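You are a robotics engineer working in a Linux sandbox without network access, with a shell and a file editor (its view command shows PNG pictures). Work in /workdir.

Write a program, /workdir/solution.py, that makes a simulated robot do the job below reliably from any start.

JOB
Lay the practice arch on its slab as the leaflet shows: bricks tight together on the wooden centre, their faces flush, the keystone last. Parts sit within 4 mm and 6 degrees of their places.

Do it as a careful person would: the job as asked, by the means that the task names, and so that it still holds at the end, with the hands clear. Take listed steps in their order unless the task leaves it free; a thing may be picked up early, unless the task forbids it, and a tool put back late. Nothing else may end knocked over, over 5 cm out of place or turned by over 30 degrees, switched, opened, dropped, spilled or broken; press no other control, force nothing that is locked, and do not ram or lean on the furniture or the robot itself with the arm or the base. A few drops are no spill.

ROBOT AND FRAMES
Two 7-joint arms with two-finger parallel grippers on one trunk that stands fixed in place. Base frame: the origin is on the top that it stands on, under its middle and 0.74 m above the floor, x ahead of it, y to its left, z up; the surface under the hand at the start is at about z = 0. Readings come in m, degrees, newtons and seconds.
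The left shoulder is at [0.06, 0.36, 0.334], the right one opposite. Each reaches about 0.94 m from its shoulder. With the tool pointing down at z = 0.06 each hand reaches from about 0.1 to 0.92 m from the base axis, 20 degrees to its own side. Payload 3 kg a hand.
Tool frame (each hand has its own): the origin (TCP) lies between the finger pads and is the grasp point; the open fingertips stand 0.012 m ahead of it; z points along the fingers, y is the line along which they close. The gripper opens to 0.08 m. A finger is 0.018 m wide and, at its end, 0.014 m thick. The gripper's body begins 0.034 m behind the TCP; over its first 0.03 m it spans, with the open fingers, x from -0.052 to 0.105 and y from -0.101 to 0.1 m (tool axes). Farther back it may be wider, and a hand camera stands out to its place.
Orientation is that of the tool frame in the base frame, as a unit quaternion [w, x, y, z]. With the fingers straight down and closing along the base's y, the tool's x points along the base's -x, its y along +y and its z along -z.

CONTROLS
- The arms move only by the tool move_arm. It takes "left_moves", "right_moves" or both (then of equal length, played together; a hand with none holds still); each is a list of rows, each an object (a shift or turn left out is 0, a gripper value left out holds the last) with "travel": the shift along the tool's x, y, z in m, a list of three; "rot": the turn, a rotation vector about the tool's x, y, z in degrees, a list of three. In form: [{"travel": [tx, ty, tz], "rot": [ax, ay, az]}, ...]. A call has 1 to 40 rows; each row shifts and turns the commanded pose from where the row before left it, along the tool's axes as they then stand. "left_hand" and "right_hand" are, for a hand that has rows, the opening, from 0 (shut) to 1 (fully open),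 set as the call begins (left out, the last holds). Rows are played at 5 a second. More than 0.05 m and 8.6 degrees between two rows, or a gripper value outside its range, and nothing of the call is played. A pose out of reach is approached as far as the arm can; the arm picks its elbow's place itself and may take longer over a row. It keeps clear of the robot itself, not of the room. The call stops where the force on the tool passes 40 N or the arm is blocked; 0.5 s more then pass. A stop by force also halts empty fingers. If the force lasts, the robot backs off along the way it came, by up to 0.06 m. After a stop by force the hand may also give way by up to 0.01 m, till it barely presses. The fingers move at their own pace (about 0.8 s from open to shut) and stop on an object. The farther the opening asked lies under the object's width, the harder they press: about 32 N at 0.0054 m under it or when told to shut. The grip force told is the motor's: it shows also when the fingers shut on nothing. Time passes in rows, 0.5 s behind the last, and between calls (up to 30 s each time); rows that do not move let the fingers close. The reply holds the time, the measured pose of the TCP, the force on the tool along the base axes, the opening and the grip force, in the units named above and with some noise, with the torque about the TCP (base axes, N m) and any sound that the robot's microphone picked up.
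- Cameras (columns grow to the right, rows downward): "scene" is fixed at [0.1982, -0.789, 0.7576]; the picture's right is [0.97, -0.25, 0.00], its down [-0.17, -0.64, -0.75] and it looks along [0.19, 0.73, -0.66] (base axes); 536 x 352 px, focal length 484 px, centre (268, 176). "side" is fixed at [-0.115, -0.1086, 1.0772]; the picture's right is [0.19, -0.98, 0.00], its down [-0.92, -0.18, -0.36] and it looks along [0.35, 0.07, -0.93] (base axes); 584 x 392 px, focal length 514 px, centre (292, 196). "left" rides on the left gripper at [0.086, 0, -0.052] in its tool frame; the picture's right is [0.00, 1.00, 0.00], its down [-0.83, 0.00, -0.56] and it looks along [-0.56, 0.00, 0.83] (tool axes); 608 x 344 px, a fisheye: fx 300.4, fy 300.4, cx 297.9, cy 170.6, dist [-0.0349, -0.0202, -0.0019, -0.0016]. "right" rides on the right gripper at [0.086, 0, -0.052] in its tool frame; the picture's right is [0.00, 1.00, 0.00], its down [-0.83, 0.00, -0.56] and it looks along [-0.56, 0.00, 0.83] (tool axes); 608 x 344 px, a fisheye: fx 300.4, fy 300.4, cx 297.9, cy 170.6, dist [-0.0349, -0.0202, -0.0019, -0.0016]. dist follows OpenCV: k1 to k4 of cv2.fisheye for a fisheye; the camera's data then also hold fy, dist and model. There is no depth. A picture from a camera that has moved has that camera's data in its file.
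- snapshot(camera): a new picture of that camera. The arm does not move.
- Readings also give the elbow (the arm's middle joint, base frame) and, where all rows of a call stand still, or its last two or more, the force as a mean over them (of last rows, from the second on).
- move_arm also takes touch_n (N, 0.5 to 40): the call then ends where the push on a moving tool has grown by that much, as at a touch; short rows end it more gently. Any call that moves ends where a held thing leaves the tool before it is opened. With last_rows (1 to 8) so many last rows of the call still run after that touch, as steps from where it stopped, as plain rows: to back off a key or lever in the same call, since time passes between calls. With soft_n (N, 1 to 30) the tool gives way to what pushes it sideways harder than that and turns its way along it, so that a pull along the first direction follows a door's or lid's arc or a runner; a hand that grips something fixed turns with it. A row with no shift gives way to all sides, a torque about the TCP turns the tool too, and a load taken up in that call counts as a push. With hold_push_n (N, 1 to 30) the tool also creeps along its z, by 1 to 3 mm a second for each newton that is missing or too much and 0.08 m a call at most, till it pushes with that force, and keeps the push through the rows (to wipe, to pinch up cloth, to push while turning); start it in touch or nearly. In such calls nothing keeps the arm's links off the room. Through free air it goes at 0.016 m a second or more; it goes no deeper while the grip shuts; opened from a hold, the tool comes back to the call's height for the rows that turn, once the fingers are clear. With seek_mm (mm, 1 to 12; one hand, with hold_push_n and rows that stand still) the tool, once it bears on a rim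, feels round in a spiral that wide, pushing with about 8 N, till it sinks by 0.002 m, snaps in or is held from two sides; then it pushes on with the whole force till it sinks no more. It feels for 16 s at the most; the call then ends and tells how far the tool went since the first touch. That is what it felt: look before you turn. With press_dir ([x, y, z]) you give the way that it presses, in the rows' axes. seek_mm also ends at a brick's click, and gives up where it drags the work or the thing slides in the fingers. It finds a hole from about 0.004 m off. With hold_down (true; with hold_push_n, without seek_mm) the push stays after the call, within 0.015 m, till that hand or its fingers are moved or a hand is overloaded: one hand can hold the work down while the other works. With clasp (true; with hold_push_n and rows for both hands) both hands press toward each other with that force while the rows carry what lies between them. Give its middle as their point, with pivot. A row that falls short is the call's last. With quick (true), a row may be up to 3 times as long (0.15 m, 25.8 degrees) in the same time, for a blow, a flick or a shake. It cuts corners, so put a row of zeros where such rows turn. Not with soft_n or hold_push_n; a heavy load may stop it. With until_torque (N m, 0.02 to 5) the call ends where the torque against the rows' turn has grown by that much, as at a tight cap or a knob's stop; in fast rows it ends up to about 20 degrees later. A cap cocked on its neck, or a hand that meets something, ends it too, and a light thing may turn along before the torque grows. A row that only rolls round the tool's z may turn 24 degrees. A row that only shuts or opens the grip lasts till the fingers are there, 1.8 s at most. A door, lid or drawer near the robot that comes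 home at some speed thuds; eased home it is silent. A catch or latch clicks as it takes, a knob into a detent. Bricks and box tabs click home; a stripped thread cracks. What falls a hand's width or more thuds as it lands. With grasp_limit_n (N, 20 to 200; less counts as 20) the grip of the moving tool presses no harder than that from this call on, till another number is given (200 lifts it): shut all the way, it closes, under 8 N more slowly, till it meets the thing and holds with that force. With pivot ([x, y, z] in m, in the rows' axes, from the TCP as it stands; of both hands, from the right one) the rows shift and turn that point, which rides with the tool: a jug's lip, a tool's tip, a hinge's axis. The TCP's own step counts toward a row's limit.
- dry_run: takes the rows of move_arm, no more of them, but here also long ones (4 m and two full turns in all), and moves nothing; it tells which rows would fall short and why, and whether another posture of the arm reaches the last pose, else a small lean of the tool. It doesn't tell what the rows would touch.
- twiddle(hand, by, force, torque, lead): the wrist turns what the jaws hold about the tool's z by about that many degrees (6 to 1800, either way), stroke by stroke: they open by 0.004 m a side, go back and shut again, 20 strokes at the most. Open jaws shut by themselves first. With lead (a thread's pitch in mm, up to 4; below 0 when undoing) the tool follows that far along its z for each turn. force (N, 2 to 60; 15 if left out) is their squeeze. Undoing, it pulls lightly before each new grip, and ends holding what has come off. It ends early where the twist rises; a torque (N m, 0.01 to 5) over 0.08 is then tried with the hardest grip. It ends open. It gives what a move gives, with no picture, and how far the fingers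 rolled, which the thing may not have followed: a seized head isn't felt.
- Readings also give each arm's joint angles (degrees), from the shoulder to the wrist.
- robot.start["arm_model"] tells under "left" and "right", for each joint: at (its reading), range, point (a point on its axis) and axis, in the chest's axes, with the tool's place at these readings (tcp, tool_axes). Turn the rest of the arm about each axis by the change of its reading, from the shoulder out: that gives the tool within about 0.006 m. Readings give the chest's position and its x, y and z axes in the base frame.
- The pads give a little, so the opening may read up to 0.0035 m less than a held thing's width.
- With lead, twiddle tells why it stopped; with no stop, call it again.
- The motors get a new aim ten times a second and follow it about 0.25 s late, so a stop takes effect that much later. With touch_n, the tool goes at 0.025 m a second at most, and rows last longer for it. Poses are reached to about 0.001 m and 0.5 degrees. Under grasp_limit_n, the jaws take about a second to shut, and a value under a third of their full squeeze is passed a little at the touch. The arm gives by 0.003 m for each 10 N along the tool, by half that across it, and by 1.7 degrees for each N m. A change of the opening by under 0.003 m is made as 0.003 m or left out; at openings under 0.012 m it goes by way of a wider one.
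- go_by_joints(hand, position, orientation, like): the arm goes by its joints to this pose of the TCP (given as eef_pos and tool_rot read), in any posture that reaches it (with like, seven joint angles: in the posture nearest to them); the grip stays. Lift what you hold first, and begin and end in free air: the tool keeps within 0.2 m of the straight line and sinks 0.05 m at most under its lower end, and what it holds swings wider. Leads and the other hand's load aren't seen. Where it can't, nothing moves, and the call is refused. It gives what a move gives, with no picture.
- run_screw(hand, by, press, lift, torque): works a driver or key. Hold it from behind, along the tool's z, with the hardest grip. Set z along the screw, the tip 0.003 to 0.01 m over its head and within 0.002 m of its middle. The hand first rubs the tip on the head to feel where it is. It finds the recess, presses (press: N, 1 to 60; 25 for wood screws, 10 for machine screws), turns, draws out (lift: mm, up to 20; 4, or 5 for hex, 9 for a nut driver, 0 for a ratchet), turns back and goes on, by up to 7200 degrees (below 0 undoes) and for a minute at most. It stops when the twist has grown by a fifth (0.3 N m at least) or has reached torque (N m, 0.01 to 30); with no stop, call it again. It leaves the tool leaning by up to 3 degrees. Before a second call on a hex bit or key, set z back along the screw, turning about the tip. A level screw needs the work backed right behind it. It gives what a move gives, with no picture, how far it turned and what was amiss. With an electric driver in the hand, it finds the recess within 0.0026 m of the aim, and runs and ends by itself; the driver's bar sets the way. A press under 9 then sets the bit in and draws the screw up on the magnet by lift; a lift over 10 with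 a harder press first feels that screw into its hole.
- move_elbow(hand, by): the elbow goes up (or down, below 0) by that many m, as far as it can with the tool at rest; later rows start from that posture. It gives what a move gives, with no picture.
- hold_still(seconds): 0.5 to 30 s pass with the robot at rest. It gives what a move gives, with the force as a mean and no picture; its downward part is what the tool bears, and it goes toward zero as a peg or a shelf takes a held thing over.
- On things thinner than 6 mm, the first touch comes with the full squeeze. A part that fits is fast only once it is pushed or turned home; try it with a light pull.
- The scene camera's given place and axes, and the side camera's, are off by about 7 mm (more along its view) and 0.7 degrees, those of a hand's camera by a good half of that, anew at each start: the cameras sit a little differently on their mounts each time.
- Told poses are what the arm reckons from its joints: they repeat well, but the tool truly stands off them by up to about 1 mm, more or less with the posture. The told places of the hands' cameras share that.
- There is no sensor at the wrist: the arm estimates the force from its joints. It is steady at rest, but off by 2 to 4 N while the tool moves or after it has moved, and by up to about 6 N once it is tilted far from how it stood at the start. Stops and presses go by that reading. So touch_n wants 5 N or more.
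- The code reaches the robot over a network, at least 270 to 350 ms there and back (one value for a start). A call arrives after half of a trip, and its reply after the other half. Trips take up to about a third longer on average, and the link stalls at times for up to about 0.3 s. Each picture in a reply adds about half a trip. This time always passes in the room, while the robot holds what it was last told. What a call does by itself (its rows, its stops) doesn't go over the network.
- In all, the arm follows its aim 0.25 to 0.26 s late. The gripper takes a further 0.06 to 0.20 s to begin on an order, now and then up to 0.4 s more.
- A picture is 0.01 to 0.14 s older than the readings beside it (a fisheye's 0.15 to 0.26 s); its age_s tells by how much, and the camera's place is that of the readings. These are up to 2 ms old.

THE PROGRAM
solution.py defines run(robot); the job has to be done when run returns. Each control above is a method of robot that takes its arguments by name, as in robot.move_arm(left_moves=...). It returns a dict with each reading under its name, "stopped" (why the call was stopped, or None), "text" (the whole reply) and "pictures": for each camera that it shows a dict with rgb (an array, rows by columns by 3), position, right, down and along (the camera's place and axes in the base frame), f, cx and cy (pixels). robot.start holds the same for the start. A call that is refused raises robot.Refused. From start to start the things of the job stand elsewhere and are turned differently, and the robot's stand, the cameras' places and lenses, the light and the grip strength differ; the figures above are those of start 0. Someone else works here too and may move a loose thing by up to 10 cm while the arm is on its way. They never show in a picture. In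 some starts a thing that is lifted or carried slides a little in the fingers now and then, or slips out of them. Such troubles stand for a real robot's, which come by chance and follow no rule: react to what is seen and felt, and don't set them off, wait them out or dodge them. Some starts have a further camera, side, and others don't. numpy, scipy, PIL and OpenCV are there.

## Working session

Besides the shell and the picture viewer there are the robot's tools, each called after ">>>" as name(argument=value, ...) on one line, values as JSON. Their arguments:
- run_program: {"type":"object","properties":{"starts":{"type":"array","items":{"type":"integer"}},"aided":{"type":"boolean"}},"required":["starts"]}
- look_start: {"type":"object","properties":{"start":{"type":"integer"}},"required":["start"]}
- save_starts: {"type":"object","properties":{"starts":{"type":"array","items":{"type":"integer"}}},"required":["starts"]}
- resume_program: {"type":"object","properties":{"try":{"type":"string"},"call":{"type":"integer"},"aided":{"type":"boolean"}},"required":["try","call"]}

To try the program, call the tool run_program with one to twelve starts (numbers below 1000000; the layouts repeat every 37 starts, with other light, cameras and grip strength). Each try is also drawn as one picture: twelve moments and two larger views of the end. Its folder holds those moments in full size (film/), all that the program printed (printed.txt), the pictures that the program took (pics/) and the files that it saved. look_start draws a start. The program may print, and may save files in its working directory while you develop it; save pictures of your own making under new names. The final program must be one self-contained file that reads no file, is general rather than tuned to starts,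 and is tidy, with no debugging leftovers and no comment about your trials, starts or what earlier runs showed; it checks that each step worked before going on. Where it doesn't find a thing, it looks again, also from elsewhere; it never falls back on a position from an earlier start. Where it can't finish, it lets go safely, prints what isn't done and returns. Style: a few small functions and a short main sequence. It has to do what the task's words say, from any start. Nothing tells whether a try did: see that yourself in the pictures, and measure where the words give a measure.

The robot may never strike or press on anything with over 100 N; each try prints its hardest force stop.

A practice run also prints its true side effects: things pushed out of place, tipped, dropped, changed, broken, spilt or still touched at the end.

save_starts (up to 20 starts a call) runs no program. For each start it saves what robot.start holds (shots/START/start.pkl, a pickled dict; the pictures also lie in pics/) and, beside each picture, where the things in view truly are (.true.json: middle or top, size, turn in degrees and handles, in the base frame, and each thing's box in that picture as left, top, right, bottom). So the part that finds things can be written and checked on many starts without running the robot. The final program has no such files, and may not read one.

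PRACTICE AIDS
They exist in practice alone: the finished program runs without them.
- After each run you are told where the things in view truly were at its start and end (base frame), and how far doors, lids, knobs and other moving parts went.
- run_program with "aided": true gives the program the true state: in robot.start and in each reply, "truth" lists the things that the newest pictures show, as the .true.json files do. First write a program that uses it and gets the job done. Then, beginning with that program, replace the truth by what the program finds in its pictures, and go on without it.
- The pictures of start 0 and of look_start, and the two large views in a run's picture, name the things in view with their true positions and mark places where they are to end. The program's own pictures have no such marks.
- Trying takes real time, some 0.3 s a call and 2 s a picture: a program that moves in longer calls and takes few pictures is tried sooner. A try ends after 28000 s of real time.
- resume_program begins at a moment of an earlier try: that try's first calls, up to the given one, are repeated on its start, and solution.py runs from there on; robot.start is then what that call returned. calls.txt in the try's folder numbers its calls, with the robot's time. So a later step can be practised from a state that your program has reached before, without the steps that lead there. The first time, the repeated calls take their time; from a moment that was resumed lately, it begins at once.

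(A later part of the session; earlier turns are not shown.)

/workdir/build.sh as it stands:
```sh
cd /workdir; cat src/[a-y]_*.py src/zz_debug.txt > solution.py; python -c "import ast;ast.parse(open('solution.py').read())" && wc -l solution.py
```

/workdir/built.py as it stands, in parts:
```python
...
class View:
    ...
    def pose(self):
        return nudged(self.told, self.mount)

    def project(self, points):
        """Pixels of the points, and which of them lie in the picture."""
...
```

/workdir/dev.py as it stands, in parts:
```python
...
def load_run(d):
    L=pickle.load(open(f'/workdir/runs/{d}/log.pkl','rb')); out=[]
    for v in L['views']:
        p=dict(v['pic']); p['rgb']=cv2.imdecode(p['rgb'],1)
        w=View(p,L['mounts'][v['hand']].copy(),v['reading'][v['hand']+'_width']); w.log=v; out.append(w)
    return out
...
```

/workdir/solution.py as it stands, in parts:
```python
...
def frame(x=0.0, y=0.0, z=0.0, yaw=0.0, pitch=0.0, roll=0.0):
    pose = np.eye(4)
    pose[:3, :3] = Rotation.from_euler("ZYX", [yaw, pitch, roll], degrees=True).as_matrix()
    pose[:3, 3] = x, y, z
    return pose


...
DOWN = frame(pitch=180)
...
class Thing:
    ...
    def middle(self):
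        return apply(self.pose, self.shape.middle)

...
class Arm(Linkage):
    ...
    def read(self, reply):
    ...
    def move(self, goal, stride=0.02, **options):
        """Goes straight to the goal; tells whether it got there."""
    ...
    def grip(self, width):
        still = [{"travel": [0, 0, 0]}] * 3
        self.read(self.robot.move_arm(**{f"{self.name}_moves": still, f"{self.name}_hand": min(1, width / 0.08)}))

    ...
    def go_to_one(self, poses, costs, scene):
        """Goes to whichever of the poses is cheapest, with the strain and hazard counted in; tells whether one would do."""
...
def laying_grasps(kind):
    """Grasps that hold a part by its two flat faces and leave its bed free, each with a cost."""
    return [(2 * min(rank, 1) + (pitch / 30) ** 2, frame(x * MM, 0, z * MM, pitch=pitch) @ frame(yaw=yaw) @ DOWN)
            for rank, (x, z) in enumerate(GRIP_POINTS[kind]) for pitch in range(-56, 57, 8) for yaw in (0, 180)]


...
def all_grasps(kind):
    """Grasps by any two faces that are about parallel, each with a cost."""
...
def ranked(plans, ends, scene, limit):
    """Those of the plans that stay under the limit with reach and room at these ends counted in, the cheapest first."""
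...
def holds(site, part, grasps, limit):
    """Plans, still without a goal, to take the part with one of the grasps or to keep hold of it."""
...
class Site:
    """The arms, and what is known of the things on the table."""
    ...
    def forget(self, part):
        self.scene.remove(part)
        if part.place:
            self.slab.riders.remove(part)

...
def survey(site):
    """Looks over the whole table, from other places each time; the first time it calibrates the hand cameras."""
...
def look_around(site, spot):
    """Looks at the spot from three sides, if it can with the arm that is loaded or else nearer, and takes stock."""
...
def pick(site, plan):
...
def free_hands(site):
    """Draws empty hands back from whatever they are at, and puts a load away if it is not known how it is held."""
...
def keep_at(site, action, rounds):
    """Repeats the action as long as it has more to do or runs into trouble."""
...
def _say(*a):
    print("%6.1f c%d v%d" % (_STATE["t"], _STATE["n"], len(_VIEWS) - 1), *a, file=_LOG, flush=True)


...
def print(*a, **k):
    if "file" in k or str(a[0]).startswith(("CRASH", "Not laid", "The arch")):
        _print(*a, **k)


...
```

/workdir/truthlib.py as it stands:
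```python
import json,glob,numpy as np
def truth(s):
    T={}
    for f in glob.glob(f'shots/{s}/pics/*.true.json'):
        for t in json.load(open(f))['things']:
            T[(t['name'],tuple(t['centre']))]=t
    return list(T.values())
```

>>> run_program(starts=[1,2,5,13,16,20,22,23,28,27], aided=true)

```text
start 1: the program ran to its end; ended at 870 s after 477 calls; force stops 0; side effects: none; picture: runs/019_start1/film.png
truly, at the start (base frame, m): arch slab middle [0.364, -0.049, 0.045], turned -88.0 degrees; arch centre middle [0.468, -0.005, 0.034], turned -88.0 degrees; pier brick middle [0.487, 0.291, 0.017], turned 108.0 degrees; skewback middle [0.131, 0.026, 0.019], turned -22.0 degrees; pier brick middle [0.566, -0.304, 0.017], turned -126.0 degrees; skewback middle [0.453, -0.284, 0.019], turned 26.0 degrees; arch brick middle [0.215, 0.135, 0.028], turned 71.0 degrees; arch brick middle [0.344, 0.197, 0.028], turned 81.0 degrees; arch brick middle [0.221, 0.215, 0.028], turned 5.0 degrees; arch brick middle [0.222, -0.074, 0.028], turned -26.0 degrees; arch brick middle [0.24, 0.065, 0.028], turned -175.0 degrees; arch brick middle [0.122, -0.155, 0.028], turned 50.0 degrees; keystone middle [0.221, -0.233, 0.036], turned 4.0 degrees; leaflet middle [0.631, -0.027, 0.133], turned -92.0 degrees; filling collar middle [0.377, 0.41, 0.01], turned 0.0 degrees
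truly, at the end (base frame, m): arch slab middle [0.364, -0.049, 0.045], turned -88.0 degrees; arch centre middle [0.363, -0.048, 0.061], turned -87.0 degrees; pier brick middle [0.358, 0.072, 0.044], turned 92.0 degrees; skewback middle [0.368, -0.169, 0.08], turned -87.0 degrees; pier brick middle [0.368, -0.17, 0.044], turned -88.0 degrees; skewback middle [0.358, 0.072, 0.08], turned 92.0 degrees; arch brick middle [0.365, -0.111, 0.107], turned 93.0 degrees; arch brick middle [0.36, 0.041, 0.091], turned -88.0 degrees; arch brick middle [0.361, 0.014, 0.108], turned -88.0 degrees; arch brick middle [0.368, -0.137, 0.09], turned 93.0 degrees; arch brick middle [0.365, -0.08, 0.118], turned -88.0 degrees; arch brick middle [0.362, -0.016, 0.118], turned 92.0 degrees; keystone middle [0.363, -0.048, 0.13], turned 93.0 degrees; mould wall middle [0.467, 0.59, 0.025], turned 92.0 degrees; leaflet middle [0.641, 0.715, 0.133], turned -90.0 degrees; wing nut middle [0.372, 0.505, 0.012], turned -10.0 degrees
The arch is laid.
1 troubles: the pier does not sit right

start 2: the program ran to its end; ended at 917 s after 508 calls; force stops 0; side effects: none; picture: runs/019_start2/film.png
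truly, at the start (base frame, m): arch slab middle [0.352, -0.032, 0.045], turned -91.0 degrees; arch centre middle [0.465, -0.028, 0.034], turned -83.0 degrees; pier brick middle [0.421, 0.258, 0.017], turned -49.0 degrees; skewback middle [0.188, 0.274, 0.019], turned 51.0 degrees; pier brick middle [0.143, -0.218, 0.017], turned 157.0 degrees; skewback middle [0.475, -0.201, 0.019], turned 26.0 degrees; arch brick middle [0.336, 0.21, 0.028], turned -15.0 degrees; arch brick middle [0.45, 0.155, 0.028], turned -9.0 degrees; arch brick middle [0.208, 0.023, 0.028], turned 110.0 degrees; arch brick middle [0.214, -0.072, 0.028], turned 51.0 degrees; arch brick middle [0.382, -0.445, 0.028], turned -64.0 degrees; arch brick middle [0.31, -0.364, 0.028], turned 105.0 degrees; keystone middle [0.659, -0.205, 0.036], turned -59.0 degrees; leaflet middle [0.63, 0.083, 0.133], turned -90.0 degrees; filling collar middle [0.377, 0.41, 0.01], turned 0.0 degrees; wing nut middle [0.372, 0.505, 0.012], turned -10.0 degrees
truly, at the end (base frame, m): arch slab middle [0.352, -0.032, 0.045], turned -91.0 degrees; arch centre middle [0.351, -0.031, 0.061], turned -91.0 degrees; pier brick middle [0.35, -0.153, 0.044], turned -91.0 degrees; skewback middle [0.353, 0.09, 0.08], turned 89.0 degrees; pier brick middle [0.354, 0.09, 0.044], turned 91.0 degrees; skewback middle [0.35, -0.152, 0.08], turned -91.0 degrees; arch brick middle [0.352, 0.001, 0.118], turned -91.0 degrees; arch brick middle [0.353, 0.059, 0.091], turned -91.0 degrees; arch brick middle [0.352, -0.063, 0.118], turned 90.0 degrees; arch brick middle [0.351, -0.093, 0.107], turned 89.0 degrees; arch brick middle [0.352, 0.032, 0.107], turned -91.0 degrees; arch brick middle [0.351, -0.12, 0.09], turned 89.0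 degrees; keystone middle [0.351, -0.03, 0.13], turned 89.0 degrees; mould wall middle [0.467, 0.59, 0.025], turned 92.0 degrees; leaflet middle [0.641, 0.715, 0.133], turned -90.0 degrees; wing nut middle [0.372, 0.505, 0.012], turned -10.0 degrees
The arch is laid.
0 troubles:

start 5: the program ran to its end; ended at 1410 s after 764 calls; force stops 0; side effects: none; picture: runs/019_start5/film.png
truly, at the start (base frame, m): arch slab middle [0.344, -0.052, 0.045], turned -90.0 degrees; arch centre middle [0.464, -0.036, 0.034], turned -98.0 degrees; pier brick middle [0.401, 0.205, 0.017], turned 147.0 degrees; skewback middle [0.077, 0.188, 0.019], turned -37.0 degrees; pier brick middle [0.459, -0.348, 0.017], turned -90.0 degrees; skewback middle [0.215, -0.407, 0.019], turned 67.0 degrees; arch brick middle [0.201, 0.127, 0.028], turned 151.0 degrees; arch brick middle [0.173, -0.099, 0.028], turned -17.0 degrees; arch brick middle [0.268, 0.266, 0.028], turned 170.0 degrees; arch brick middle [0.364, -0.373, 0.028], turned 82.0 degrees; arch brick middle [0.243, -0.124, 0.028], turned 179.0 degrees; arch brick middle [0.202, -0.23, 0.028], turned 178.0 degrees; keystone middle [0.269, -0.277, 0.036], turned -162.0 degrees; leaflet middle [0.621, -0.087, 0.133], turned -87.0 degrees
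truly, at the end (base frame, m): arch slab middle [0.344, -0.052, 0.045], turned -89.0 degrees; arch centre middle [0.345, -0.051, 0.061], turned -89.0 degrees; pier brick middle [0.343, 0.07, 0.044], turned 90.0 degrees; skewback middle [0.344, 0.07, 0.08], turned 91.0 degrees; pier brick middle [0.346, -0.173, 0.044], turned -90.0 degrees; skewback middle [0.345, -0.173, 0.08], turned -89.0 degrees; arch brick middle [0.345, 0.011, 0.108], turned 91.0 degrees; arch brick middle [0.345, -0.084, 0.118], turned 90.0 degrees; arch brick middle [0.345, 0.038, 0.091], turned 91.0 degrees; arch brick middle [0.346, -0.141, 0.09], turned 90.0 degrees; arch brick middle [0.345, -0.114, 0.107], turned 90.0 degrees; arch brick middle [0.344, -0.019, 0.118], turned 91.0 degrees; keystone middle [0.346, -0.052, 0.13], turned -90.0 degrees; mould wall middle [0.467, 0.59, 0.025], turned 91.0 degrees; leaflet middle [0.641, 0.715, 0.133], turned -90.0 degrees; wing nut middle [0.372, 0.505, 0.012], turned -10.0 degrees
The arch is laid.
7 troubles: the keystone has slipped from the fingers; the right arm finds no way; the skewback did not get down to the table; the skewback has slipped from the fingers; the left arm finds no way

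start 13: the program ran to its end; ended at 922 s after 523 calls; force stops 0; side effects: none; picture: runs/019_start13/film.png
truly, at the start (base frame, m): arch slab middle [0.22, 0.109, 0.045], turned -1.0 degrees; arch centre middle [0.485, -0.066, 0.034], turned -81.0 degrees; pier brick middle [0.503, 0.263, 0.017], turned -180.0 degrees; skewback middle [0.459, 0.158, 0.019], turned 96.0 degrees; pier brick middle [0.505, -0.34, 0.017], turned 136.0 degrees; skewback middle [0.327, -0.022, 0.019], turned 23.0 degrees; arch brick middle [0.255, -0.121, 0.028], turned -172.0 degrees; arch brick middle [0.24, 0.302, 0.028], turned 83.0 degrees; arch brick middle [0.371, 0.265, 0.028], turned -161.0 degrees; arch brick middle [0.102, -0.159, 0.028], turned 161.0 degrees; arch brick middle [0.231, -0.408, 0.028], turned 116.0 degrees; arch brick middle [0.262, -0.272, 0.028], turned 40.0 degrees; keystone middle [0.409, -0.197, 0.036], turned -142.0 degrees; leaflet middle [0.647, -0.021, 0.133], turned -89.0 degrees; filling collar middle [0.377, 0.41, 0.01], turned 0.0 degrees
truly, at the end (base frame, m): arch slab middle [0.22, 0.109, 0.045], turned -1.0 degrees; arch centre middle [0.218, 0.109, 0.061], turned 179.0 degrees; pier brick middle [0.098, 0.111, 0.044], turned 179.0 degrees; skewback middle [0.341, 0.106, 0.08], turned -1.0 degrees; pier brick middle [0.341, 0.106, 0.044], turned -2.0 degrees; skewback middle [0.098, 0.111, 0.08], turned 179.0 degrees; arch brick middle [0.281, 0.106, 0.107], turned 178.0 degrees; arch brick middle [0.186, 0.109, 0.118], turned 179.0 degrees; arch brick middle [0.308, 0.107, 0.09], turned -2.0 degrees; arch brick middle [0.25, 0.107, 0.118], turned -1.0 degrees; arch brick middle [0.129, 0.111,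 0.091], turned 179.0 degrees; arch brick middle [0.156, 0.111, 0.108], turned -1.0 degrees; keystone middle [0.218, 0.108, 0.13], turned 179.0 degrees; mould wall middle [0.467, 0.59, 0.025], turned 92.0 degrees; leaflet middle [0.641, 0.715, 0.133], turned -90.0 degrees; wing nut middle [0.372, 0.505, 0.012], turned -10.0 degrees
The arch is laid.
1 troubles: the pier does not sit right

start 16: the program ran to its end; ended at 964 s after 525 calls; force stops 0; side effects: none; picture: runs/019_start16/film.png
truly, at the start (base frame, m): arch slab middle [0.362, 0.025, 0.045], turned -90.0 degrees; arch centre middle [0.148, -0.163, 0.034], turned 120.0 degrees; pier brick middle [0.226, 0.319, 0.017], turned -114.0 degrees; skewback middle [0.375, 0.297, 0.019], turned 118.0 degrees; pier brick middle [0.266, -0.281, 0.017], turned -73.0 degrees; skewback middle [0.482, -0.137, 0.019], turned 171.0 degrees; arch brick middle [0.492, 0.084, 0.028], turned 111.0 degrees; arch brick middle [0.232, 0.13, 0.028], turned 101.0 degrees; arch brick middle [0.12, 0.073, 0.028], turned 93.0 degrees; arch brick middle [0.395, -0.189, 0.028], turned 84.0 degrees; arch brick middle [0.361, -0.319, 0.028], turned -119.0 degrees; arch brick middle [0.464, -0.237, 0.028], turned -155.0 degrees; keystone middle [0.465, -0.035, 0.036], turned 47.0 degrees; leaflet middle [0.646, 0.009, 0.133], turned -88.0 degrees; filling collar middle [0.377, 0.46, 0.01], turned 0.0 degrees
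truly, at the end (base frame, m): arch slab middle [0.362, 0.025, 0.045], turned -90.0 degrees; arch centre middle [0.362, 0.025, 0.061], turned -90.0 degrees; pier brick middle [0.363, -0.097, 0.044], turned -90.0 degrees; skewback middle [0.363, 0.146, 0.08], turned 90.0 degrees; pier brick middle [0.362, 0.147, 0.044], turned 90.0 degrees; skewback middle [0.362, -0.097, 0.08], turned -90.0 degrees; arch brick middle [0.362, 0.056, 0.119], turned -90.0 degrees; arch brick middle [0.363, -0.008, 0.118], turned 90.0 degrees; arch brick middle [0.362, 0.114, 0.091], turned -90.0 degrees; arch brick middle [0.362, 0.087, 0.108], turned 90.0 degrees; arch brick middle [0.362, -0.038, 0.107], turned -90.0 degrees; arch brick middle [0.362, -0.065, 0.09], turned -90.0 degrees; keystone middle [0.362, 0.024, 0.13], turned 90.0 degrees; mould wall middle [0.467, 0.64, 0.025], turned 92.0 degrees; wing nut middle [0.372, 0.555, 0.012], turned -10.0 degrees; filling collar middle [0.377, 0.46, 0.01], turned 0.0 degrees
The arch is laid.
0 troubles:

start 20: the program ran to its end; ended at 1017 s after 574 calls; force stops 0; side effects: none; picture: runs/019_start20/film.png
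truly, at the start (base frame, m): arch slab middle [0.347, -0.188, 0.045], turned -91.0 degrees; arch centre middle [0.463, -0.196, 0.034], turned -79.0 degrees; pier brick middle [0.163, 0.084, 0.017], turned -18.0 degrees; skewback middle [0.461, 0.076, 0.019], turned -59.0 degrees; pier brick middle [0.448, -0.372, 0.017], turned -91.0 degrees; skewback middle [0.148, -0.492, 0.019], turned 177.0 degrees; arch brick middle [0.164, -0.17, 0.028], turned -28.0 degrees; arch brick middle [0.152, -0.04, 0.028], turned -108.0 degrees; arch brick middle [0.279, 0.043, 0.028], turned 60.0 degrees; arch brick middle [0.395, -0.577, 0.028], turned -10.0 degrees; arch brick middle [0.231, -0.372, 0.028], turned -45.0 degrees; arch brick middle [0.536, -0.536, 0.028], turned 107.0 degrees; keystone middle [0.22, -0.268, 0.036], turned -179.0 degrees; leaflet middle [0.618, -0.198, 0.133], turned -90.0 degrees; filling collar middle [0.377, 0.21, 0.01], turned 0.0 degrees
truly, at the end (base frame, m): arch slab middle [0.347, -0.188, 0.045], turned -91.0 degrees; arch centre middle [0.348, -0.188, 0.061], turned -91.0 degrees; pier brick middle [0.349, -0.067, 0.044], turned 88.0 degrees; skewback middle [0.345, -0.31, 0.08], turned -91.0 degrees; pier brick middle [0.344, -0.31, 0.044], turned -91.0 degrees; skewback middle [0.349, -0.067, 0.08], turned 88.0 degrees; arch brick middle [0.348, -0.156, 0.118], turned 89.0 degrees; arch brick middle [0.345, -0.278, 0.09], turned 89.0 degrees; arch brick middle [0.346, -0.251, 0.107], turned 89.0 degrees; arch brick middle [0.348, -0.126, 0.108], turned 89.0 degrees; arch brick middle [0.346, -0.221, 0.118], turned 89.0 degrees; arch brick middle [0.35, -0.099, 0.091], turned 88.0 degrees; keystone middle [0.347, -0.188, 0.13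], turned 88.0 degrees; leaflet middle [0.641, 0.515, 0.133], turned -90.0 degrees; mould wall middle [0.459, 0.64, 0.025], turned -88.0 degrees; mould wall middle [0.467, 0.39, 0.025], turned 92.0 degrees
The arch is laid.
1 troubles: the centre is no longer where it was

start 22: the program ran to its end; ended at 1151 s after 606 calls; force stops 0; side effects: none; picture: runs/019_start22/film.png
truly, at the start (base frame, m): arch slab middle [0.314, 0.178, 0.045], turned -88.0 degrees; arch centre middle [0.427, 0.117, 0.034], turned -90.0 degrees; pier brick middle [0.259, 0.454, 0.017], turned 92.0 degrees; skewback middle [-0.005, 0.225, 0.019], turned -72.0 degrees; pier brick middle [0.308, -0.088, 0.017], turned 134.0 degrees; skewback middle [0.267, -0.208, 0.019], turned -98.0 degrees; arch brick middle [0.097, 0.17, 0.028], turned 34.0 degrees; arch brick middle [0.18, 0.144, 0.028], turned 45.0 degrees; arch brick middle [0.2, 0.244, 0.028], turned 140.0 degrees; arch brick middle [0.426, -0.2, 0.028], turned 90.0 degrees; arch brick middle [0.079, 0.066, 0.028], turned -163.0 degrees; arch brick middle [0.178, -0.127, 0.028], turned 0.0 degrees; keystone middle [0.408, -0.044, 0.036], turned -97.0 degrees; leaflet middle [0.567, 0.152, 0.133], turned -89.0 degrees; filling collar middle [0.327, 0.56, 0.01], turned 0.0 degrees; wing nut middle [0.322, 0.655, 0.012], turned -10.0 degrees
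truly, at the end (base frame, m): arch slab middle [0.314, 0.178, 0.045], turned -88.0 degrees; arch centre middle [0.315, 0.177, 0.061], turned -88.0 degrees; pier brick middle [0.31, 0.298, 0.044], turned 92.0 degrees; skewback middle [0.309, 0.298, 0.08], turned 92.0 degrees; pier brick middle [0.318, 0.056, 0.044], turned -88.0 degrees; skewback middle [0.319, 0.056, 0.08], turned -88.0 degrees; arch brick middle [0.317, 0.114, 0.107], turned -88.0 degrees; arch brick middle [0.313, 0.239, 0.107], turned -87.0 degrees; arch brick middle [0.316, 0.144, 0.118], turned 92.0 degrees; arch brick middle [0.311, 0.267, 0.091], turned -88.0 degrees; arch brick middle [0.314, 0.209, 0.118], turned 92.0 degrees; arch brick middle [0.318, 0.087, 0.091], turned 92.0 degrees; keystone middle [0.315, 0.177, 0.13], turned -88.0 degrees; filling collar middle [0.327, 0.56, 0.01], turned 0.0 degrees; mould wall middle [0.417, 0.74, 0.025], turned 92.0 degrees; wing nut middle [0.322, 0.655, 0.012], turned -10.0 degrees
The arch is laid.
2 troubles: the pier is no longer where it was; the left arm finds no way

start 23: the program ran to its end; ended at 1341 s after 718 calls; force stops 0; side effects: none; picture: runs/019_start23/film.png
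truly, at the start (base frame, m): arch slab middle [0.362, -0.525, 0.045], turned -90.0 degrees; arch centre middle [0.18, -0.524, 0.034], turned 47.0 degrees; pier brick middle [0.445, -0.287, 0.017], turned -163.0 degrees; skewback middle [0.228, -0.187, 0.019], turned -151.0 degrees; pier brick middle [0.139, -0.837, 0.017], turned 98.0 degrees; skewback middle [0.473, -0.857, 0.019], turned 164.0 degrees; arch brick middle [0.475, -0.447, 0.028], turned -98.0 degrees; arch brick middle [0.237, -0.4, 0.028], turned -81.0 degrees; arch brick middle [0.396, -0.202, 0.028], turned -7.0 degrees; arch brick middle [0.486, -0.723, 0.028], turned 69.0 degrees; arch brick middle [0.164, -0.66, 0.028], turned 178.0 degrees; arch brick middle [0.408, -0.76, 0.028], turned -173.0 degrees; keystone middle [0.242, -0.706, 0.036], turned -148.0 degrees; mould wall middle [0.467, 0.09, 0.025], turned 92.0 degrees; leaflet middle [0.641, 0.215, 0.133], turned -90.0 degrees; wing nut middle [0.372, 0.005, 0.012], turned -10.0 degrees
truly, at the end (base frame, m): arch slab middle [0.362, -0.525, 0.045], turned -90.0 degrees; arch centre middle [0.363, -0.525, 0.061], turned 90.0 degrees; pier brick middle [0.363, -0.646, 0.044], turned -90.0 degrees; skewback middle [0.363, -0.404, 0.08], turned 90.0 degrees; pier brick middle [0.362, -0.403, 0.044], turned 90.0 degrees; skewback middle [0.363, -0.646, 0.08], turned -90.0 degrees; arch brick middle [0.364, -0.557, 0.118], turned -90.0 degrees; arch brick middle [0.363, -0.462, 0.107], turned -90.0 degrees; arch brick middle [0.362, -0.436, 0.09], turned -90.0 degrees; arch brick middle [0.447, -0.659, 0.03], turned 174.0 degrees; arch brick middle [0.363, -0.614, 0.091], turned 90.0 degrees; arch brick middle [0.363, -0.587, 0.108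], turned -90.0 degrees; keystone middle [0.242, -0.706, 0.036], turned -148.0 degrees; leaflet middle [0.632, -0.527, 0.133], turned -91.0 degrees; cell cover middle [0.464, 0.515, 0.02], turned -93.0 degrees; cell cover middle [0.372, 0.518, 0.02], turned -89.0 degrees
Not laid: brick -1, keystone +0
6 troubles: the pier is no longer where it was; the right arm finds no way; the pier is not held as planned; the brick has slipped from the fingers; the hand did not get to the brick; the brick is no longer where it was

start 28: the program ran to its end; ended at 981 s after 558 calls; force stops 0; side effects: none; picture: runs/019_start28/film.png
truly, at the start (base frame, m): arch slab middle [0.342, -0.034, 0.045], turned -86.0 degrees; arch centre middle [0.459, -0.014, 0.034], turned -89.0 degrees; pier brick middle [0.387, 0.265, 0.017], turned -130.0 degrees; skewback middle [0.269, 0.235, 0.019], turned -171.0 degrees; pier brick middle [0.533, -0.29, 0.017], turned -107.0 degrees; skewback middle [0.377, -0.33, 0.019], turned -96.0 degrees; arch brick middle [0.129, -0.007, 0.028], turned 73.0 degrees; arch brick middle [0.172, 0.059, 0.028], turned 9.0 degrees; arch brick middle [0.293, 0.33, 0.028], turned -52.0 degrees; arch brick middle [0.193, -0.169, 0.028], turned 57.0 degrees; arch brick middle [0.198, -0.077, 0.028], turned 118.0 degrees; arch brick middle [0.544, -0.185, 0.028], turned -110.0 degrees; keystone middle [0.233, -0.332, 0.036], turned 17.0 degrees; leaflet middle [0.637, 0.075, 0.133], turned -93.0 degrees
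truly, at the end (base frame, m): arch slab middle [0.342, -0.034, 0.045], turned -86.0 degrees; arch centre middle [0.341, -0.032, 0.061], turned -86.0 degrees; pier brick middle [0.334, 0.088, 0.044], turned 94.0 degrees; skewback middle [0.334, 0.088, 0.08], turned 94.0 degrees; pier brick middle [0.349, -0.155, 0.044], turned -87.0 degrees; skewback middle [0.349, -0.154, 0.08], turned -87.0 degrees; arch brick middle [0.343, -0.065, 0.118], turned 93.0 degrees; arch brick middle [0.337, 0.029, 0.108], turned -86.0 degrees; arch brick middle [0.336, 0.056, 0.091], turned -86.0 degrees; arch brick middle [0.347, -0.122, 0.09], turned 93.0 degrees; arch brick middle [0.346, -0.095, 0.107], turned -87.0 degrees; arch brick middle [0.339, -0.001, 0.118], turned -86.0 degrees; keystone middle [0.342, -0.032, 0.13], turned 93.0 degrees; mould wall middle [0.467, 0.59, 0.025], turned 92.0 degrees; leaflet middle [0.641, 0.715, 0.133], turned -90.0 degrees; wing nut middle [0.372, 0.505, 0.012], turned -10.0 degrees
The arch is laid.
3 troubles: the pier has slipped from the fingers; the pier is no longer where it was; the brick has slipped from the fingers

start 27: the program ran to its end; ended at 1024 s after 542 calls; force stops 0; side effects: none; picture: runs/019_start27/film.png
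truly, at the start (base frame, m): arch slab middle [0.362, -0.3, 0.045], turned -90.0 degrees; arch centre middle [0.471, -0.342, 0.034], turned -89.0 degrees; pier brick middle [0.23, -0.11, 0.017], turned 47.0 degrees; skewback middle [0.162, -0.238, 0.019], turned 85.0 degrees; pier brick middle [0.527, -0.697, 0.017], turned 14.0 degrees; skewback middle [0.39, -0.566, 0.019], turned 60.0 degrees; arch brick middle [0.461, -0.197, 0.028], turned 93.0 degrees; arch brick middle [0.238, -0.314, 0.028], turned -110.0 degrees; arch brick middle [0.13, 0.005, 0.028], turned -42.0 degrees; arch brick middle [0.273, -0.73, 0.028], turned 61.0 degrees; arch brick middle [0.389, -0.702, 0.028], turned 178.0 degrees; arch brick middle [0.136, -0.52, 0.028], turned -48.0 degrees; keystone middle [0.258, -0.523, 0.036], turned -114.0 degrees; leaflet middle [0.616, -0.292, 0.133], turned -90.0 degrees; filling collar middle [0.377, 0.11, 0.01], turned 0.0 degrees; wing nut middle [0.372, 0.205, 0.012], turned -10.0 degrees
truly, at the end (base frame, m): arch slab middle [0.362, -0.3, 0.045], turned -90.0 degrees; arch centre middle [0.361, -0.3, 0.061], turned -91.0 degrees; pier brick middle [0.362, -0.179, 0.044], turned 89.0 degrees; skewback middle [0.36, -0.421, 0.08], turned -90.0 degrees; pier brick middle [0.36, -0.422, 0.044], turned -90.0 degrees; skewback middle [0.363, -0.179, 0.08], turned 89.0 degrees; arch brick middle [0.36, -0.332, 0.118], turned -90.0 degrees; arch brick middle [0.361, -0.268, 0.118], turned -91.0 degrees; arch brick middle [0.362, -0.238, 0.108], turned -91.0 degrees; arch brick middle [0.362, -0.211, 0.09], turned 89.0 degrees; arch brick middle [0.362, -0.39, 0.09], turned -90.0 degrees; arch brick middle [0.361, -0.363, 0.108], turned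 90.0 degrees; keystone middle [0.361, -0.3, 0.13], turned 90.0 degrees; mould wall middle [0.459, 0.54, 0.025], turned -88.0 degrees; leaflet middle [0.641, 0.415, 0.133], turned -90.0 degrees; cell cover middle [0.375, 0.625, 0.02], turned -85.0 degrees
The arch is laid.
1 troubles: the brick is not seen in the fingers
```

```bash
cd /workdir && sh lg.sh 019_start23 0 200 150 | grep -v "^c[0-9]* v[0-9]* PLAN.*rest 0 skew 0" | head -70
```

```text
c2 v-1 PLAN none
c105 v23 refit pier (0.1 -0.0 0.3 | 0.0 -0.0 -0.0) rating 0.43 n1 [0.4 0.45] [116. 190.] z 0.9
c105 v23 TROUBLE the pier is no longer where it was
c119 v26 refit pier (-0.0 0.1 -0.3 | 0.0 -0.0 1.5) rating 0.08 n1 [0.05 0.1 ] [171. 348.] z 0.6
c119 v26 found [(pier, ([ 0.079, -0.844, 0.017]), ([0., 0., 1.]))] missing before [pier]
c139 v30 NOTE refused go_by_joints it found no way there; nothing moved [ 79 55 -125 148 38 59 -162]
c143 v30 NOTE refused go_by_joints it found no way there; nothing moved [ 55 38 -81 154 63 24 -171]
c146 v30 TROUBLE the right arm finds no way
c146 v30 PLAN right pier [.388 -.528 .097] -> [.363 -.405 .028] pier -1 5.4 [4 0 31] [0 17] x AXISy rest 4 skew 0
c151 v31 refit pier (2.9 -0.1 0.4 | 0.2 -15.6 0.2) rating 0.67 n4 [0.74 0.74] [62. 93.] z 143.5
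c151 v31 TROUBLE the pier is not held as planned
c151 v31 PLAN right pier [.418 -.526 .143] -> [.31 -.841 0] None .7 [5 0 30] [0 1] x AXISy rest 4 skew 0
c339 v69 STOP right stopped (right hand): the held thing left the tool[1.3, 1.6, 1.4] w 0.0 ['heard: thud']
c339 v69 TROUBLE the brick has slipped from the fingers
c348 v72 RELEASED brick (-0.6 0.3 0.2 | 0.0 -0.3 -0.1) ('brick', 2) [1.90e-01 3.24e+02] 0.02
c348 v72 RELEASED brick (-1.0 0.3 0.1 | 0.0 -0.8 0.0) ('brick', 1) [2.30e-01 3.11e+02] 0.02
c348 v72 found [] missing before [brick]
c361 v74 TROUBLE the hand did not get to the brick
c374 v77 RELEASED brick (0.6 2.6 -0.6 | -0.0 0.3 0.7) ('brick', -2) [ 0.43 113. ] 0.13
c374 v77 RELEASED brick (-1.3 1.0 -0.3 | -0.3 -1.1 1.1) ('brick', 1) [2.20e-01 2.53e+02] 0.02
c374 v77 found [] missing before [brick]
c397 v81 NOTE posture [-100 2 48 131 18 73 -151] [ -77 2 25 131 19 73 -152]
c409 v84 PLAN right brick [.409 -.761 .001] -> [.363 -.575 .084] brick 2 5.7 [0 0 40] [0 8] x AXISy rest 0 skew 15
c422 v87 refit brick (-0.6 -0.3 0.7 | -0.9 -1.5 4.8) rating 0.72 n1 [0.79 0.74] [30. 49.] z 52.9
c431 v89 refit brick (0.5 0.2 -0.5 | 1.0 0.3 -4.8) rating 0.82 n1 [0.87 0.85] [30. 50.] z 140.4
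c463 v96 PLAN left brick [.26 -.292 0] -> [.363 -.476 .083] brick -2 7.2 [0 0 49] [0 8] x AXISy rest 0 skew 8
c477 v99 refit brick (0.1 -1.1 0.7 | -6.9 -0.3 -0.4) rating 0.73 n1 [0.65 0.84] [45. 54.] z 51.3
c549 v114 PLAN none
c588 v124 found [] missing before [brick]
c588 v124 PLAN none
c621 v134 found [(brick, ([ 0.454, -0.659, 0.027]), ([0., 0., 1.]))] missing before [brick]
c630 v135 refit brick (2.9 0.5 -0.0 | -0.0 0.0 -0.9) rating 0.35 n1 [0.37 0.38] [30. 26.] z -0.0
c630 v135 TROUBLE the brick is no longer where it was
c644 v138 refit brick (-2.0 3.2 0.1 | -0.0 -0.0 1.3) rating 0.23 n1 [0.35 0.19] [ 60. 162.] z 0.1
c644 v138 found [] missing before [brick]
c644 v138 PLAN none
c679 v148 RELEASED brick (-0.1 0.2 0.0 | 0.1 -0.2 -0.2) ('brick', -1) [2.90e-01 3.94e+02] 0.06
c679 v148 found [] missing before [brick]
c679 v148 PLAN none
c715 v158 found [] missing before [brick]
c715 v158 PLAN none
c718 v158 real 2044 cpu 204
```

```bash
cd /workdir && for s in 1 2 5 13 16 20 22 27 28; do echo == $s; sh lg.sh 019_start$s 0 200 130 | grep -E "TROUBLE|NOTE|STOP|CRASH|real|found" | grep -v "found \[\] missing before \[\]" | cut -c1-130; done
```

```text
== 1
c85 v19 NOTE posture [ 69 0 -3 147 0 34 68] [ 95 0 -29 147 0 34 68]
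c99 v22 NOTE short pier [ 0.4 -0.2 1.7]
c140 v30 TROUBLE the pier does not sit right
c177 v39 NOTE short skewback [-1.2 -0.1 17.5]
c177 v39 NOTE short skewback [-1.2 -0.1 17.5]
c177 v39 NOTE short skewback [-1.2 -0.1 17.5]
c477 v104 real 1325 cpu 82
== 2
c135 v28 found [(pier, ([ 0.216, -0.257, 0.017]), ([0., 0., 1.]))] missing before [pier]
c165 v34 NOTE short pier [-0.1 -1.1 1.6]
c473 v97 NOTE refused go_by_joints it found no way there; nothing moved [ 34 7 14 94 12 70 -74]
c508 v104 real 1329 cpu 96
== 5
c107 v22 NOTE short pier [ 0.1 -0. 8.2]
c136 v27 NOTE posture [ 72 0 -25 141 -3 58 -41] [ 53 0 -7 141 -3 58 -40]
c196 v39 STOP left the held thing left the tool[1.1, -2.1, 0.4] w 0.0 []
c196 v39 TROUBLE the keystone has slipped from the fingers
c210 v42 found [(keystone, ([ 0.327, -0.263, 0.017]), ([-1. , -0. , 0.1]))] missing before [keystone]
c255 v50 NOTE refused go_by_joints it found no way there; nothing moved [-92 72 99 164 -55 122 15]
c257 v50 NOTE refused go_by_joints it found no way there; nothing moved [-33 23 40 143 -22 85 15]
c258 v50 TROUBLE the right arm finds no way
c259 v50 NOTE refused go_by_joints it found no way there; nothing moved [-83 74 116 152 -16 141 30]
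c268 v51 TROUBLE the skewback did not get down to the table
c274 v52 STOP right stopped (right hand): the held thing left the tool[1.8, 0.8, 0.3] w 0.0 ['heard: thud']
c274 v52 TROUBLE the skewback has slipped from the fingers
c283 v55 found [(skewback, ([ 0.347, -0.319, 0.014]), ([ 0.7, 0. , -0.7]))] missing before [skewback]
c296 v57 STOP left the held thing left the tool[0.0, -2.0, 0.6] w 0.0175 []
c296 v57 TROUBLE the skewback has slipped from the fingers
c311 v60 found [(skewback, ([ 0.371, -0.312, 0.019]), ([-0., 0., -1.]))] missing before [skewback]
c328 v63 STOP left stopped (left hand): the held thing left the tool[2.0, -3.6, -0.6] w 0.0 ['heard: thud']
c328 v63 TROUBLE the skewback has slipped from the fingers
c342 v66 found [] missing before [skewback]
c381 v76 found [(skewback, ([ 0.359, -0.317, 0.039]), ([-1., 0., 0.]))] missing before [skewback]
c399 v79 NOTE refused go_by_joints it found no way there; nothing moved [-104 23 66 154 7 71 26]
c407 v79 NOTE refused go_by_joints it found no way there; nothing moved [-95 32 55 152 0 64 29]
c426 v81 NOTE refused go_by_joints it found no way there; nothing moved [74 59 0 56 0 64 14]
c439 v84 NOTE refused go_by_joints it found no way there; nothing moved [ 59 20 13 100 -12 63 25]
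c440 v84 TROUBLE the left arm finds no way
c764 v153 real 2068 cpu 206
== 13
c131 v29 NOTE short pier [-1. -0.6 54.4]
c131 v29 NOTE short pier [-1. -0.6 54.4]
c131 v29 NOTE short pier [-1. -0.6 54.4]
c145 v32 TROUBLE the pier does not sit right
c279 v59 NOTE refused go_by_joints it found no way there; nothing moved [ 90 46 -132 157 30 118 -6]
c283 v59 NOTE refused go_by_joints it found no way there; nothing moved [ 90 8 -78 155 8 87 -9]
c310 v63 NOTE posture [ 21 -3 -4 123 -20 79 2] [ 9 -4 9 123 -20 79 2]
c361 v73 NOTE refused go_by_joints it found no way there; nothing moved [ 10 -5 46 148 -6 79 -9]
c365 v73 NOTE refused go_by_joints it found no way there; nothing moved [ 67 -31 -1 148 0 63 -22]
c465 v91 NOTE posture [ 22 -3 6 122 -10 74 13] [ 9 -3 18 122 -10 74 13]
c523 v104 real 1349 cpu 77
== 16
c457 v93 NOTE posture [ 82 0 -26 116 -5 71 -33] [ 68 0 -12 116 -5 71 -33]
c525 v109 real 1427 cpu 105
== 20
c49 v11 TROUBLE the centre is no longer where it was
c65 v14 found [(centre, ([ 0.451, -0.169, 0.034]), ([0., 0., 1.]))] missing before [centre]
c256 v50 NOTE refused go_by_joints it found no way there; nothing moved [ 81 83 -131 160 9 109 -84]
c297 v56 NOTE posture [ 4 0 45 144 30 34 80] [ 17 0 32 144 30 34 80]
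c334 v63 NOTE posture [ 95 2 -42 131 -16 74 -28] [ 83 2 -30 131 -17 74 -28]
c488 v94 NOTE refused go_by_joints it found no way there; nothing moved [ 73 59 5 53 0 75 -135]
c574 v114 real 1582 cpu 100
== 22
c82 v18 TROUBLE the pier is no longer where it was
c95 v21 found [(pier, ([ 0.249, -0.056, 0.017]), ([0., 0., 1.]))] missing before [pier]
c158 v33 NOTE posture [ 31 3 33 138 -17 50 -174] [ 43 3 21 138 -16 50 -174]
c266 v52 NOTE refused go_by_joints it found no way there; nothing moved [ 0 53 86 145 -12 92 68]
c269 v52 TROUBLE the left arm finds no way
c271 v52 NOTE posture [ 39 -4 -8 132 -7 87 -7] [ 26 -4 4 132 -6 87 -8]
c606 v119 real 1625 cpu 114
== 27
c347 v68 NOTE refused go_by_joints it found no way there; nothing moved [ 31 9 -57 145 -3 81 -105]
c385 v76 TROUBLE the brick is not seen in the fingers
c403 v79 found [(brick, ([ 0.249, -0.207, 0.027]), ([0., 0., 1.]))] missing before [brick]
c542 v111 real 1589 cpu 144
== 28
c84 v18 STOP right the held thing left the tool[-1.4, 1.3, -0.5] w 0.0 []
c84 v18 TROUBLE the pier has slipped from the fingers
c101 v21 found [(pier, ([ 0.529, -0.291, 0.017]), ([0., 0., 1.]))] missing before [pier]
c111 v23 TROUBLE the pier is no longer where it was
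c128 v26 found [(pier, ([ 0.496, -0.335, 0.017]), ([0., 0., 1.]))] missing before [pier]
c342 v71 NOTE posture [ 87 0 -47 135 0 45 -106] [ 40 0 0 135 0 45 -105]
c364 v75 NOTE posture [ 27 2 37 136 -9 53 -103] [ 39 2 24 136 -8 53 -103]
c374 v77 STOP right the held thing left the tool[-1.0, -0.8, 0.6] w 0.0 []
c374 v77 TROUBLE the brick has slipped from the fingers
c389 v80 found [(brick, ([0.169, 0.062, 0.027]), ([0., 0., 1.]))] missing before [brick]
c408 v83 NOTE posture [ 34 0 12 129 -4 52 -160] [ 16 0 29 129 -4 52 -159]
c443 v90 NOTE refused go_by_joints it found no way there; nothing moved [-22 14 33 133 -24 52 -14]
c558 v114 real 1475 cpu 96
```

```bash
cd /workdir && export OMP_NUM_THREADS=1 && grep "truth arch brick" runs/019_start23/log.txt | tail -8 | cut -c1-120 && python - <<'E'
from dev import *
V=load_run('019_start23')
ims=[]
for i in (70,71,72,136,137,138):
    v=V[i]; px,ins=v.project(np.array([[0.447,-0.659,0.03]])); print(i,px,ins,v.pose[:3,3])
    im=v.lens['rgb'][...,::-1].copy()
    if ins[0]: cv2.circle(im,tuple(px[0].astype(int)),30,(0,255,0),1)
    ims.append(im)
cv2.imwrite('v/a.png',np.vstack([np.hstack(ims[k:k+2]) for k in (0,2,4)]))
E
```

```text
 865.3 c485 v101    truth arch brick [0.362, -0.456, 0.118] -90.0 26
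 873.4 c491 v102    truth arch brick [0.363, -0.462, 0.107] -90.0 26
 912.7 c506 v105    truth arch brick [0.475, -0.447, 0.08] -98.0 0
 927.2 c513 v106    truth arch brick [0.46, -0.789, 0.078] 0.0 0
 935.4 c518 v107    truth arch brick [0.46, -0.789, 0.028] 0.0 0
 973.8 c540 v112    truth arch brick [0.363, -0.569, 0.18] -90.0 13
 979.0 c543 v113    truth arch brick [0.362, -0.559, 0.13] -90.0 13
 986.9 c549 v114    truth arch brick [0.364, -0.557, 0.118] -90.0 13
70 [[277.6  158.28]] [ True] [ 0.46 -0.54  0.33]
71 [[277.6  159.05]] [ True] [ 0.36 -0.74  0.33]
72 [[275.21 168.2 ]] [ True] [ 0.46 -0.8   0.33]
136 [[286.81 169.31]] [ True] [ 0.45 -0.53  0.33]
137 [[287.32 170.37]] [ True] [ 0.35 -0.73  0.33]
138 [[287.46 173.51]] [ True] [ 0.45 -0.79  0.33]
```

View /workdir/v/a.png

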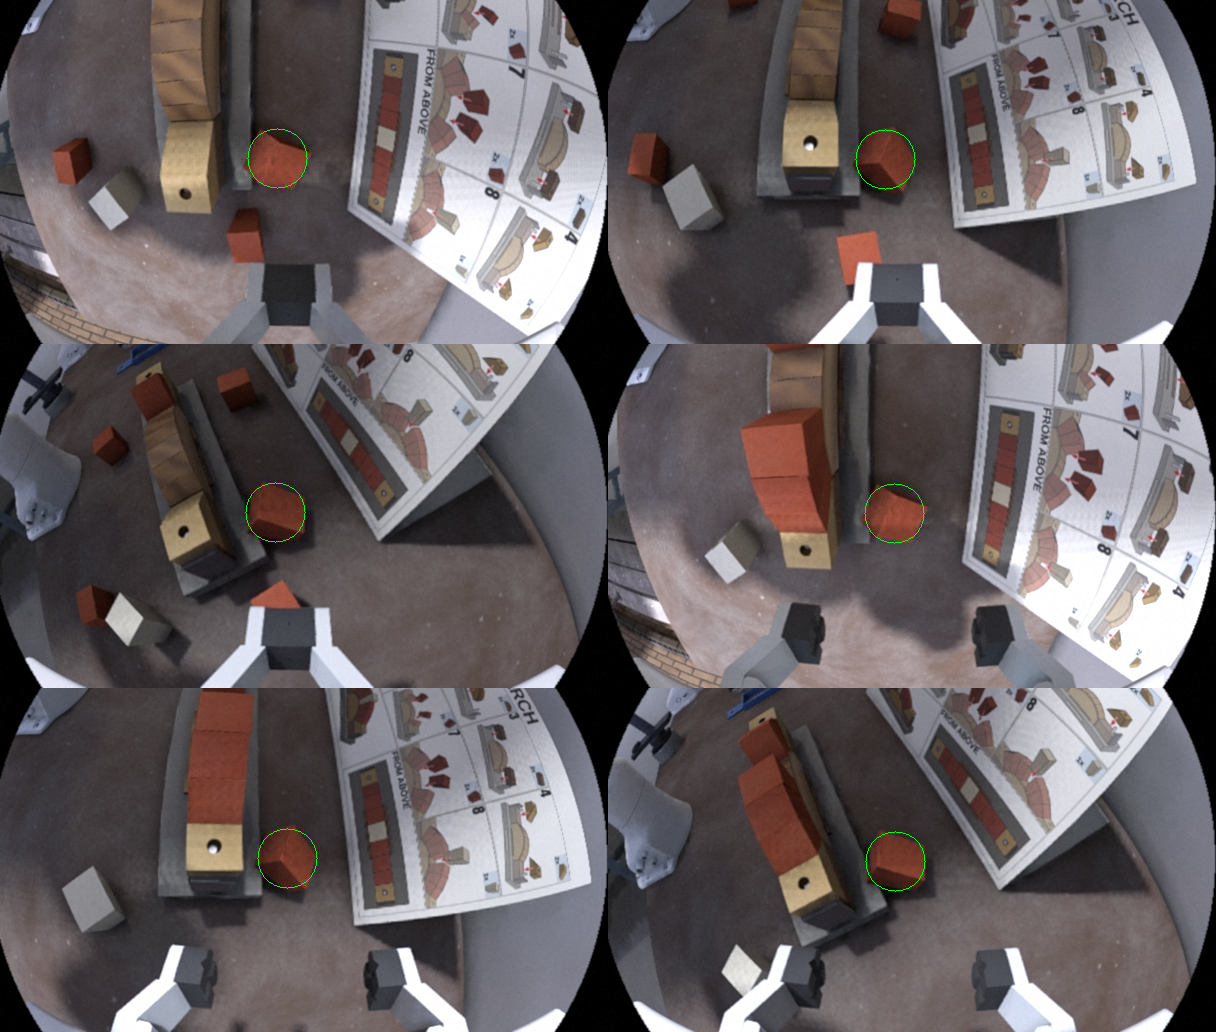

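```bash
cd /workdir && export OMP_NUM_THREADS=1 && ls shots | wc -l && python - <<'E'
from dev import *
ims=[]
for d in sorted(os.listdir('shots'),key=int)[:42]:
    f=glob.glob(f'shots/{d}/pics/*left.png')
    im=cv2.resize(cv2.imread(f[0]),(228,129),interpolation=cv2.INTER_AREA); cv2.putText(im,d,(2,14),0,.5,(0,255,0),1); ims.append(im)
while len(ims)%6: ims.append(ims[0]*0)
cv2.imwrite('v/a.png',np.vstack([np.hstack(ims[k:k+6]) for k in range(0,len(ims),6)]))
E
```

```text
37
```

View /workdir/v/a.png

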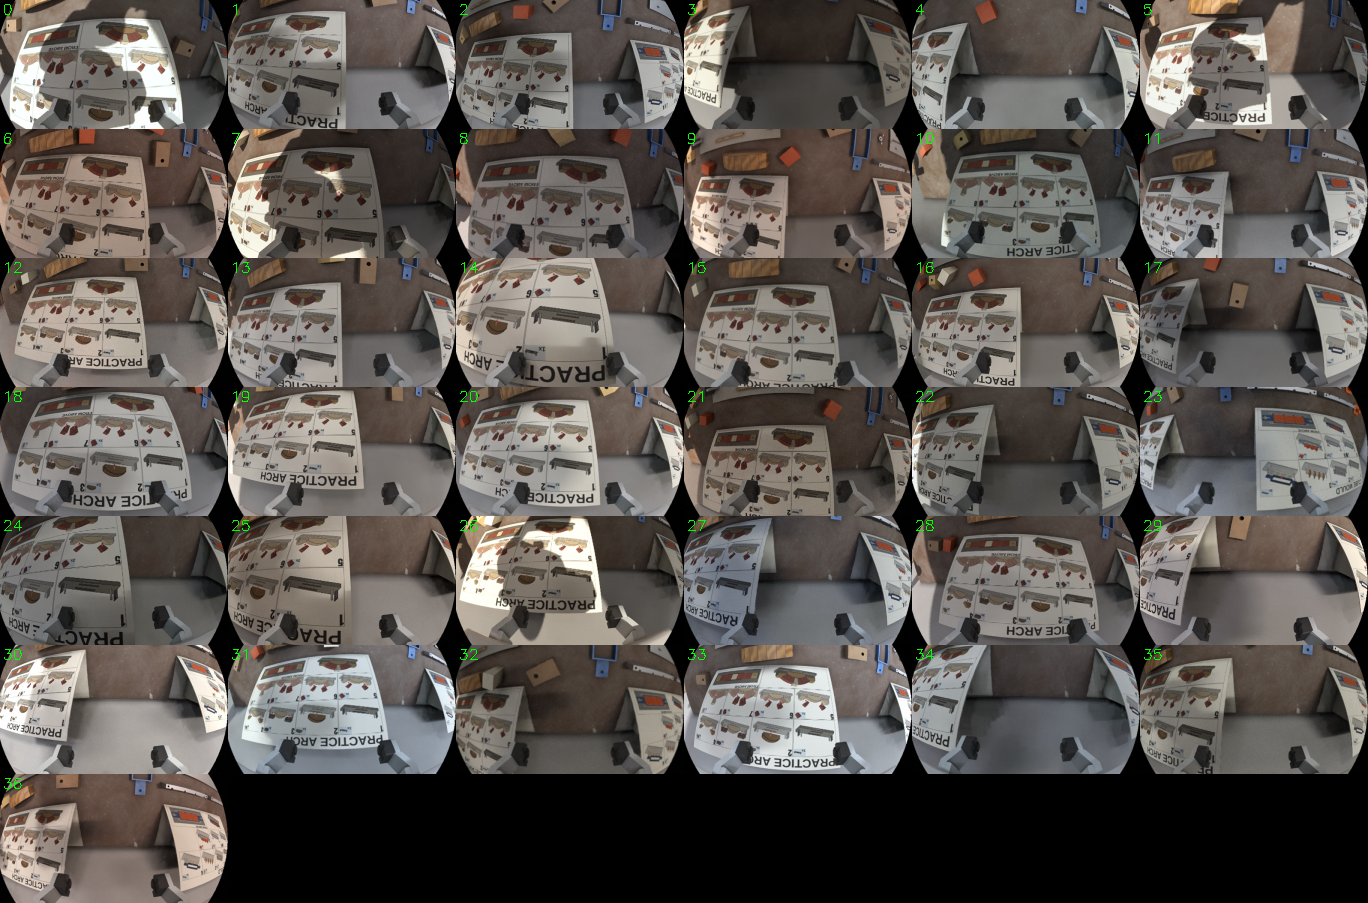

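```bash
cd /workdir && cat > exp4.txt <<'E'


def _run(robot):
    rng = np.random.default_rng(int(robot.start["pictures"]["left"]["rgb"].sum()) % 99991)
    site = Site(robot)
    for arm in site.arms:
        arm.move(frame(z=0.38 - arm.pose[2, 3]) @ arm.pose, stride=0.04)
    survey(site)
    k = rng.choice([0, 1, 3, 5, 5, 6, 7, 8])
    for _ in range(20):
        if len(site.slab.riders) < k:
            keep_at(site, advance, 1)

    def drop(site):
        free_hands(site)
        if not site.holder:
            parts = [t for t in site.scene if t.loose]
            for i in rng.permutation(len(parts)):
                part = parts[i]
                plan = next(ranked(holds(site, part, all_grasps(part.kind) if part.rest else laying_grasps(part.kind), 20), [taking], site.scene, 20), None)
                if plan:
                    break
            else:
                return False
            pick(site, plan)
        arm = site.holder
        part = arm.load
        x, y = rng.uniform(-0.15, 0.15), rng.choice([-1, 1]) * rng.uniform(0.0, 0.065)
        z = (0.1 if k < 6 else 0.15) + rng.uniform(0, 0.03)
        spot = site.slab.pose @ frame(x, y, z)
        poses = [spot @ frame(yaw=yaw) @ frame(*-part.shape.middle * (1, 1, 0)) @ arm.grasp for yaw in range(0, 360, 20)]
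        if not part.rest:
            pass
        poses = [spot @ frame(z=0.045, yaw=yaw) @ DOWN for yaw in range(0, 360, 20)]
        arm.go_to_one(poses, rng.uniform(0, 6, len(poses)), site.scene)
        arm.load = None
        arm.grip(0.08)
        site.forget(part)
        _say("NOTE dropped", part.kind, part.middle.round(3))
        arm.move(frame(z=0.06) @ arm.pose)
        look_around(site, part.middle)
        return _time.time() - _T0 < 1900

    keep_at(site, drop, 16)
E
sh build.sh && cat exp4.txt >> solution.py && python -c "import ast;ast.parse(open('solution.py').read())"
```

```text
1564 solution.py
```

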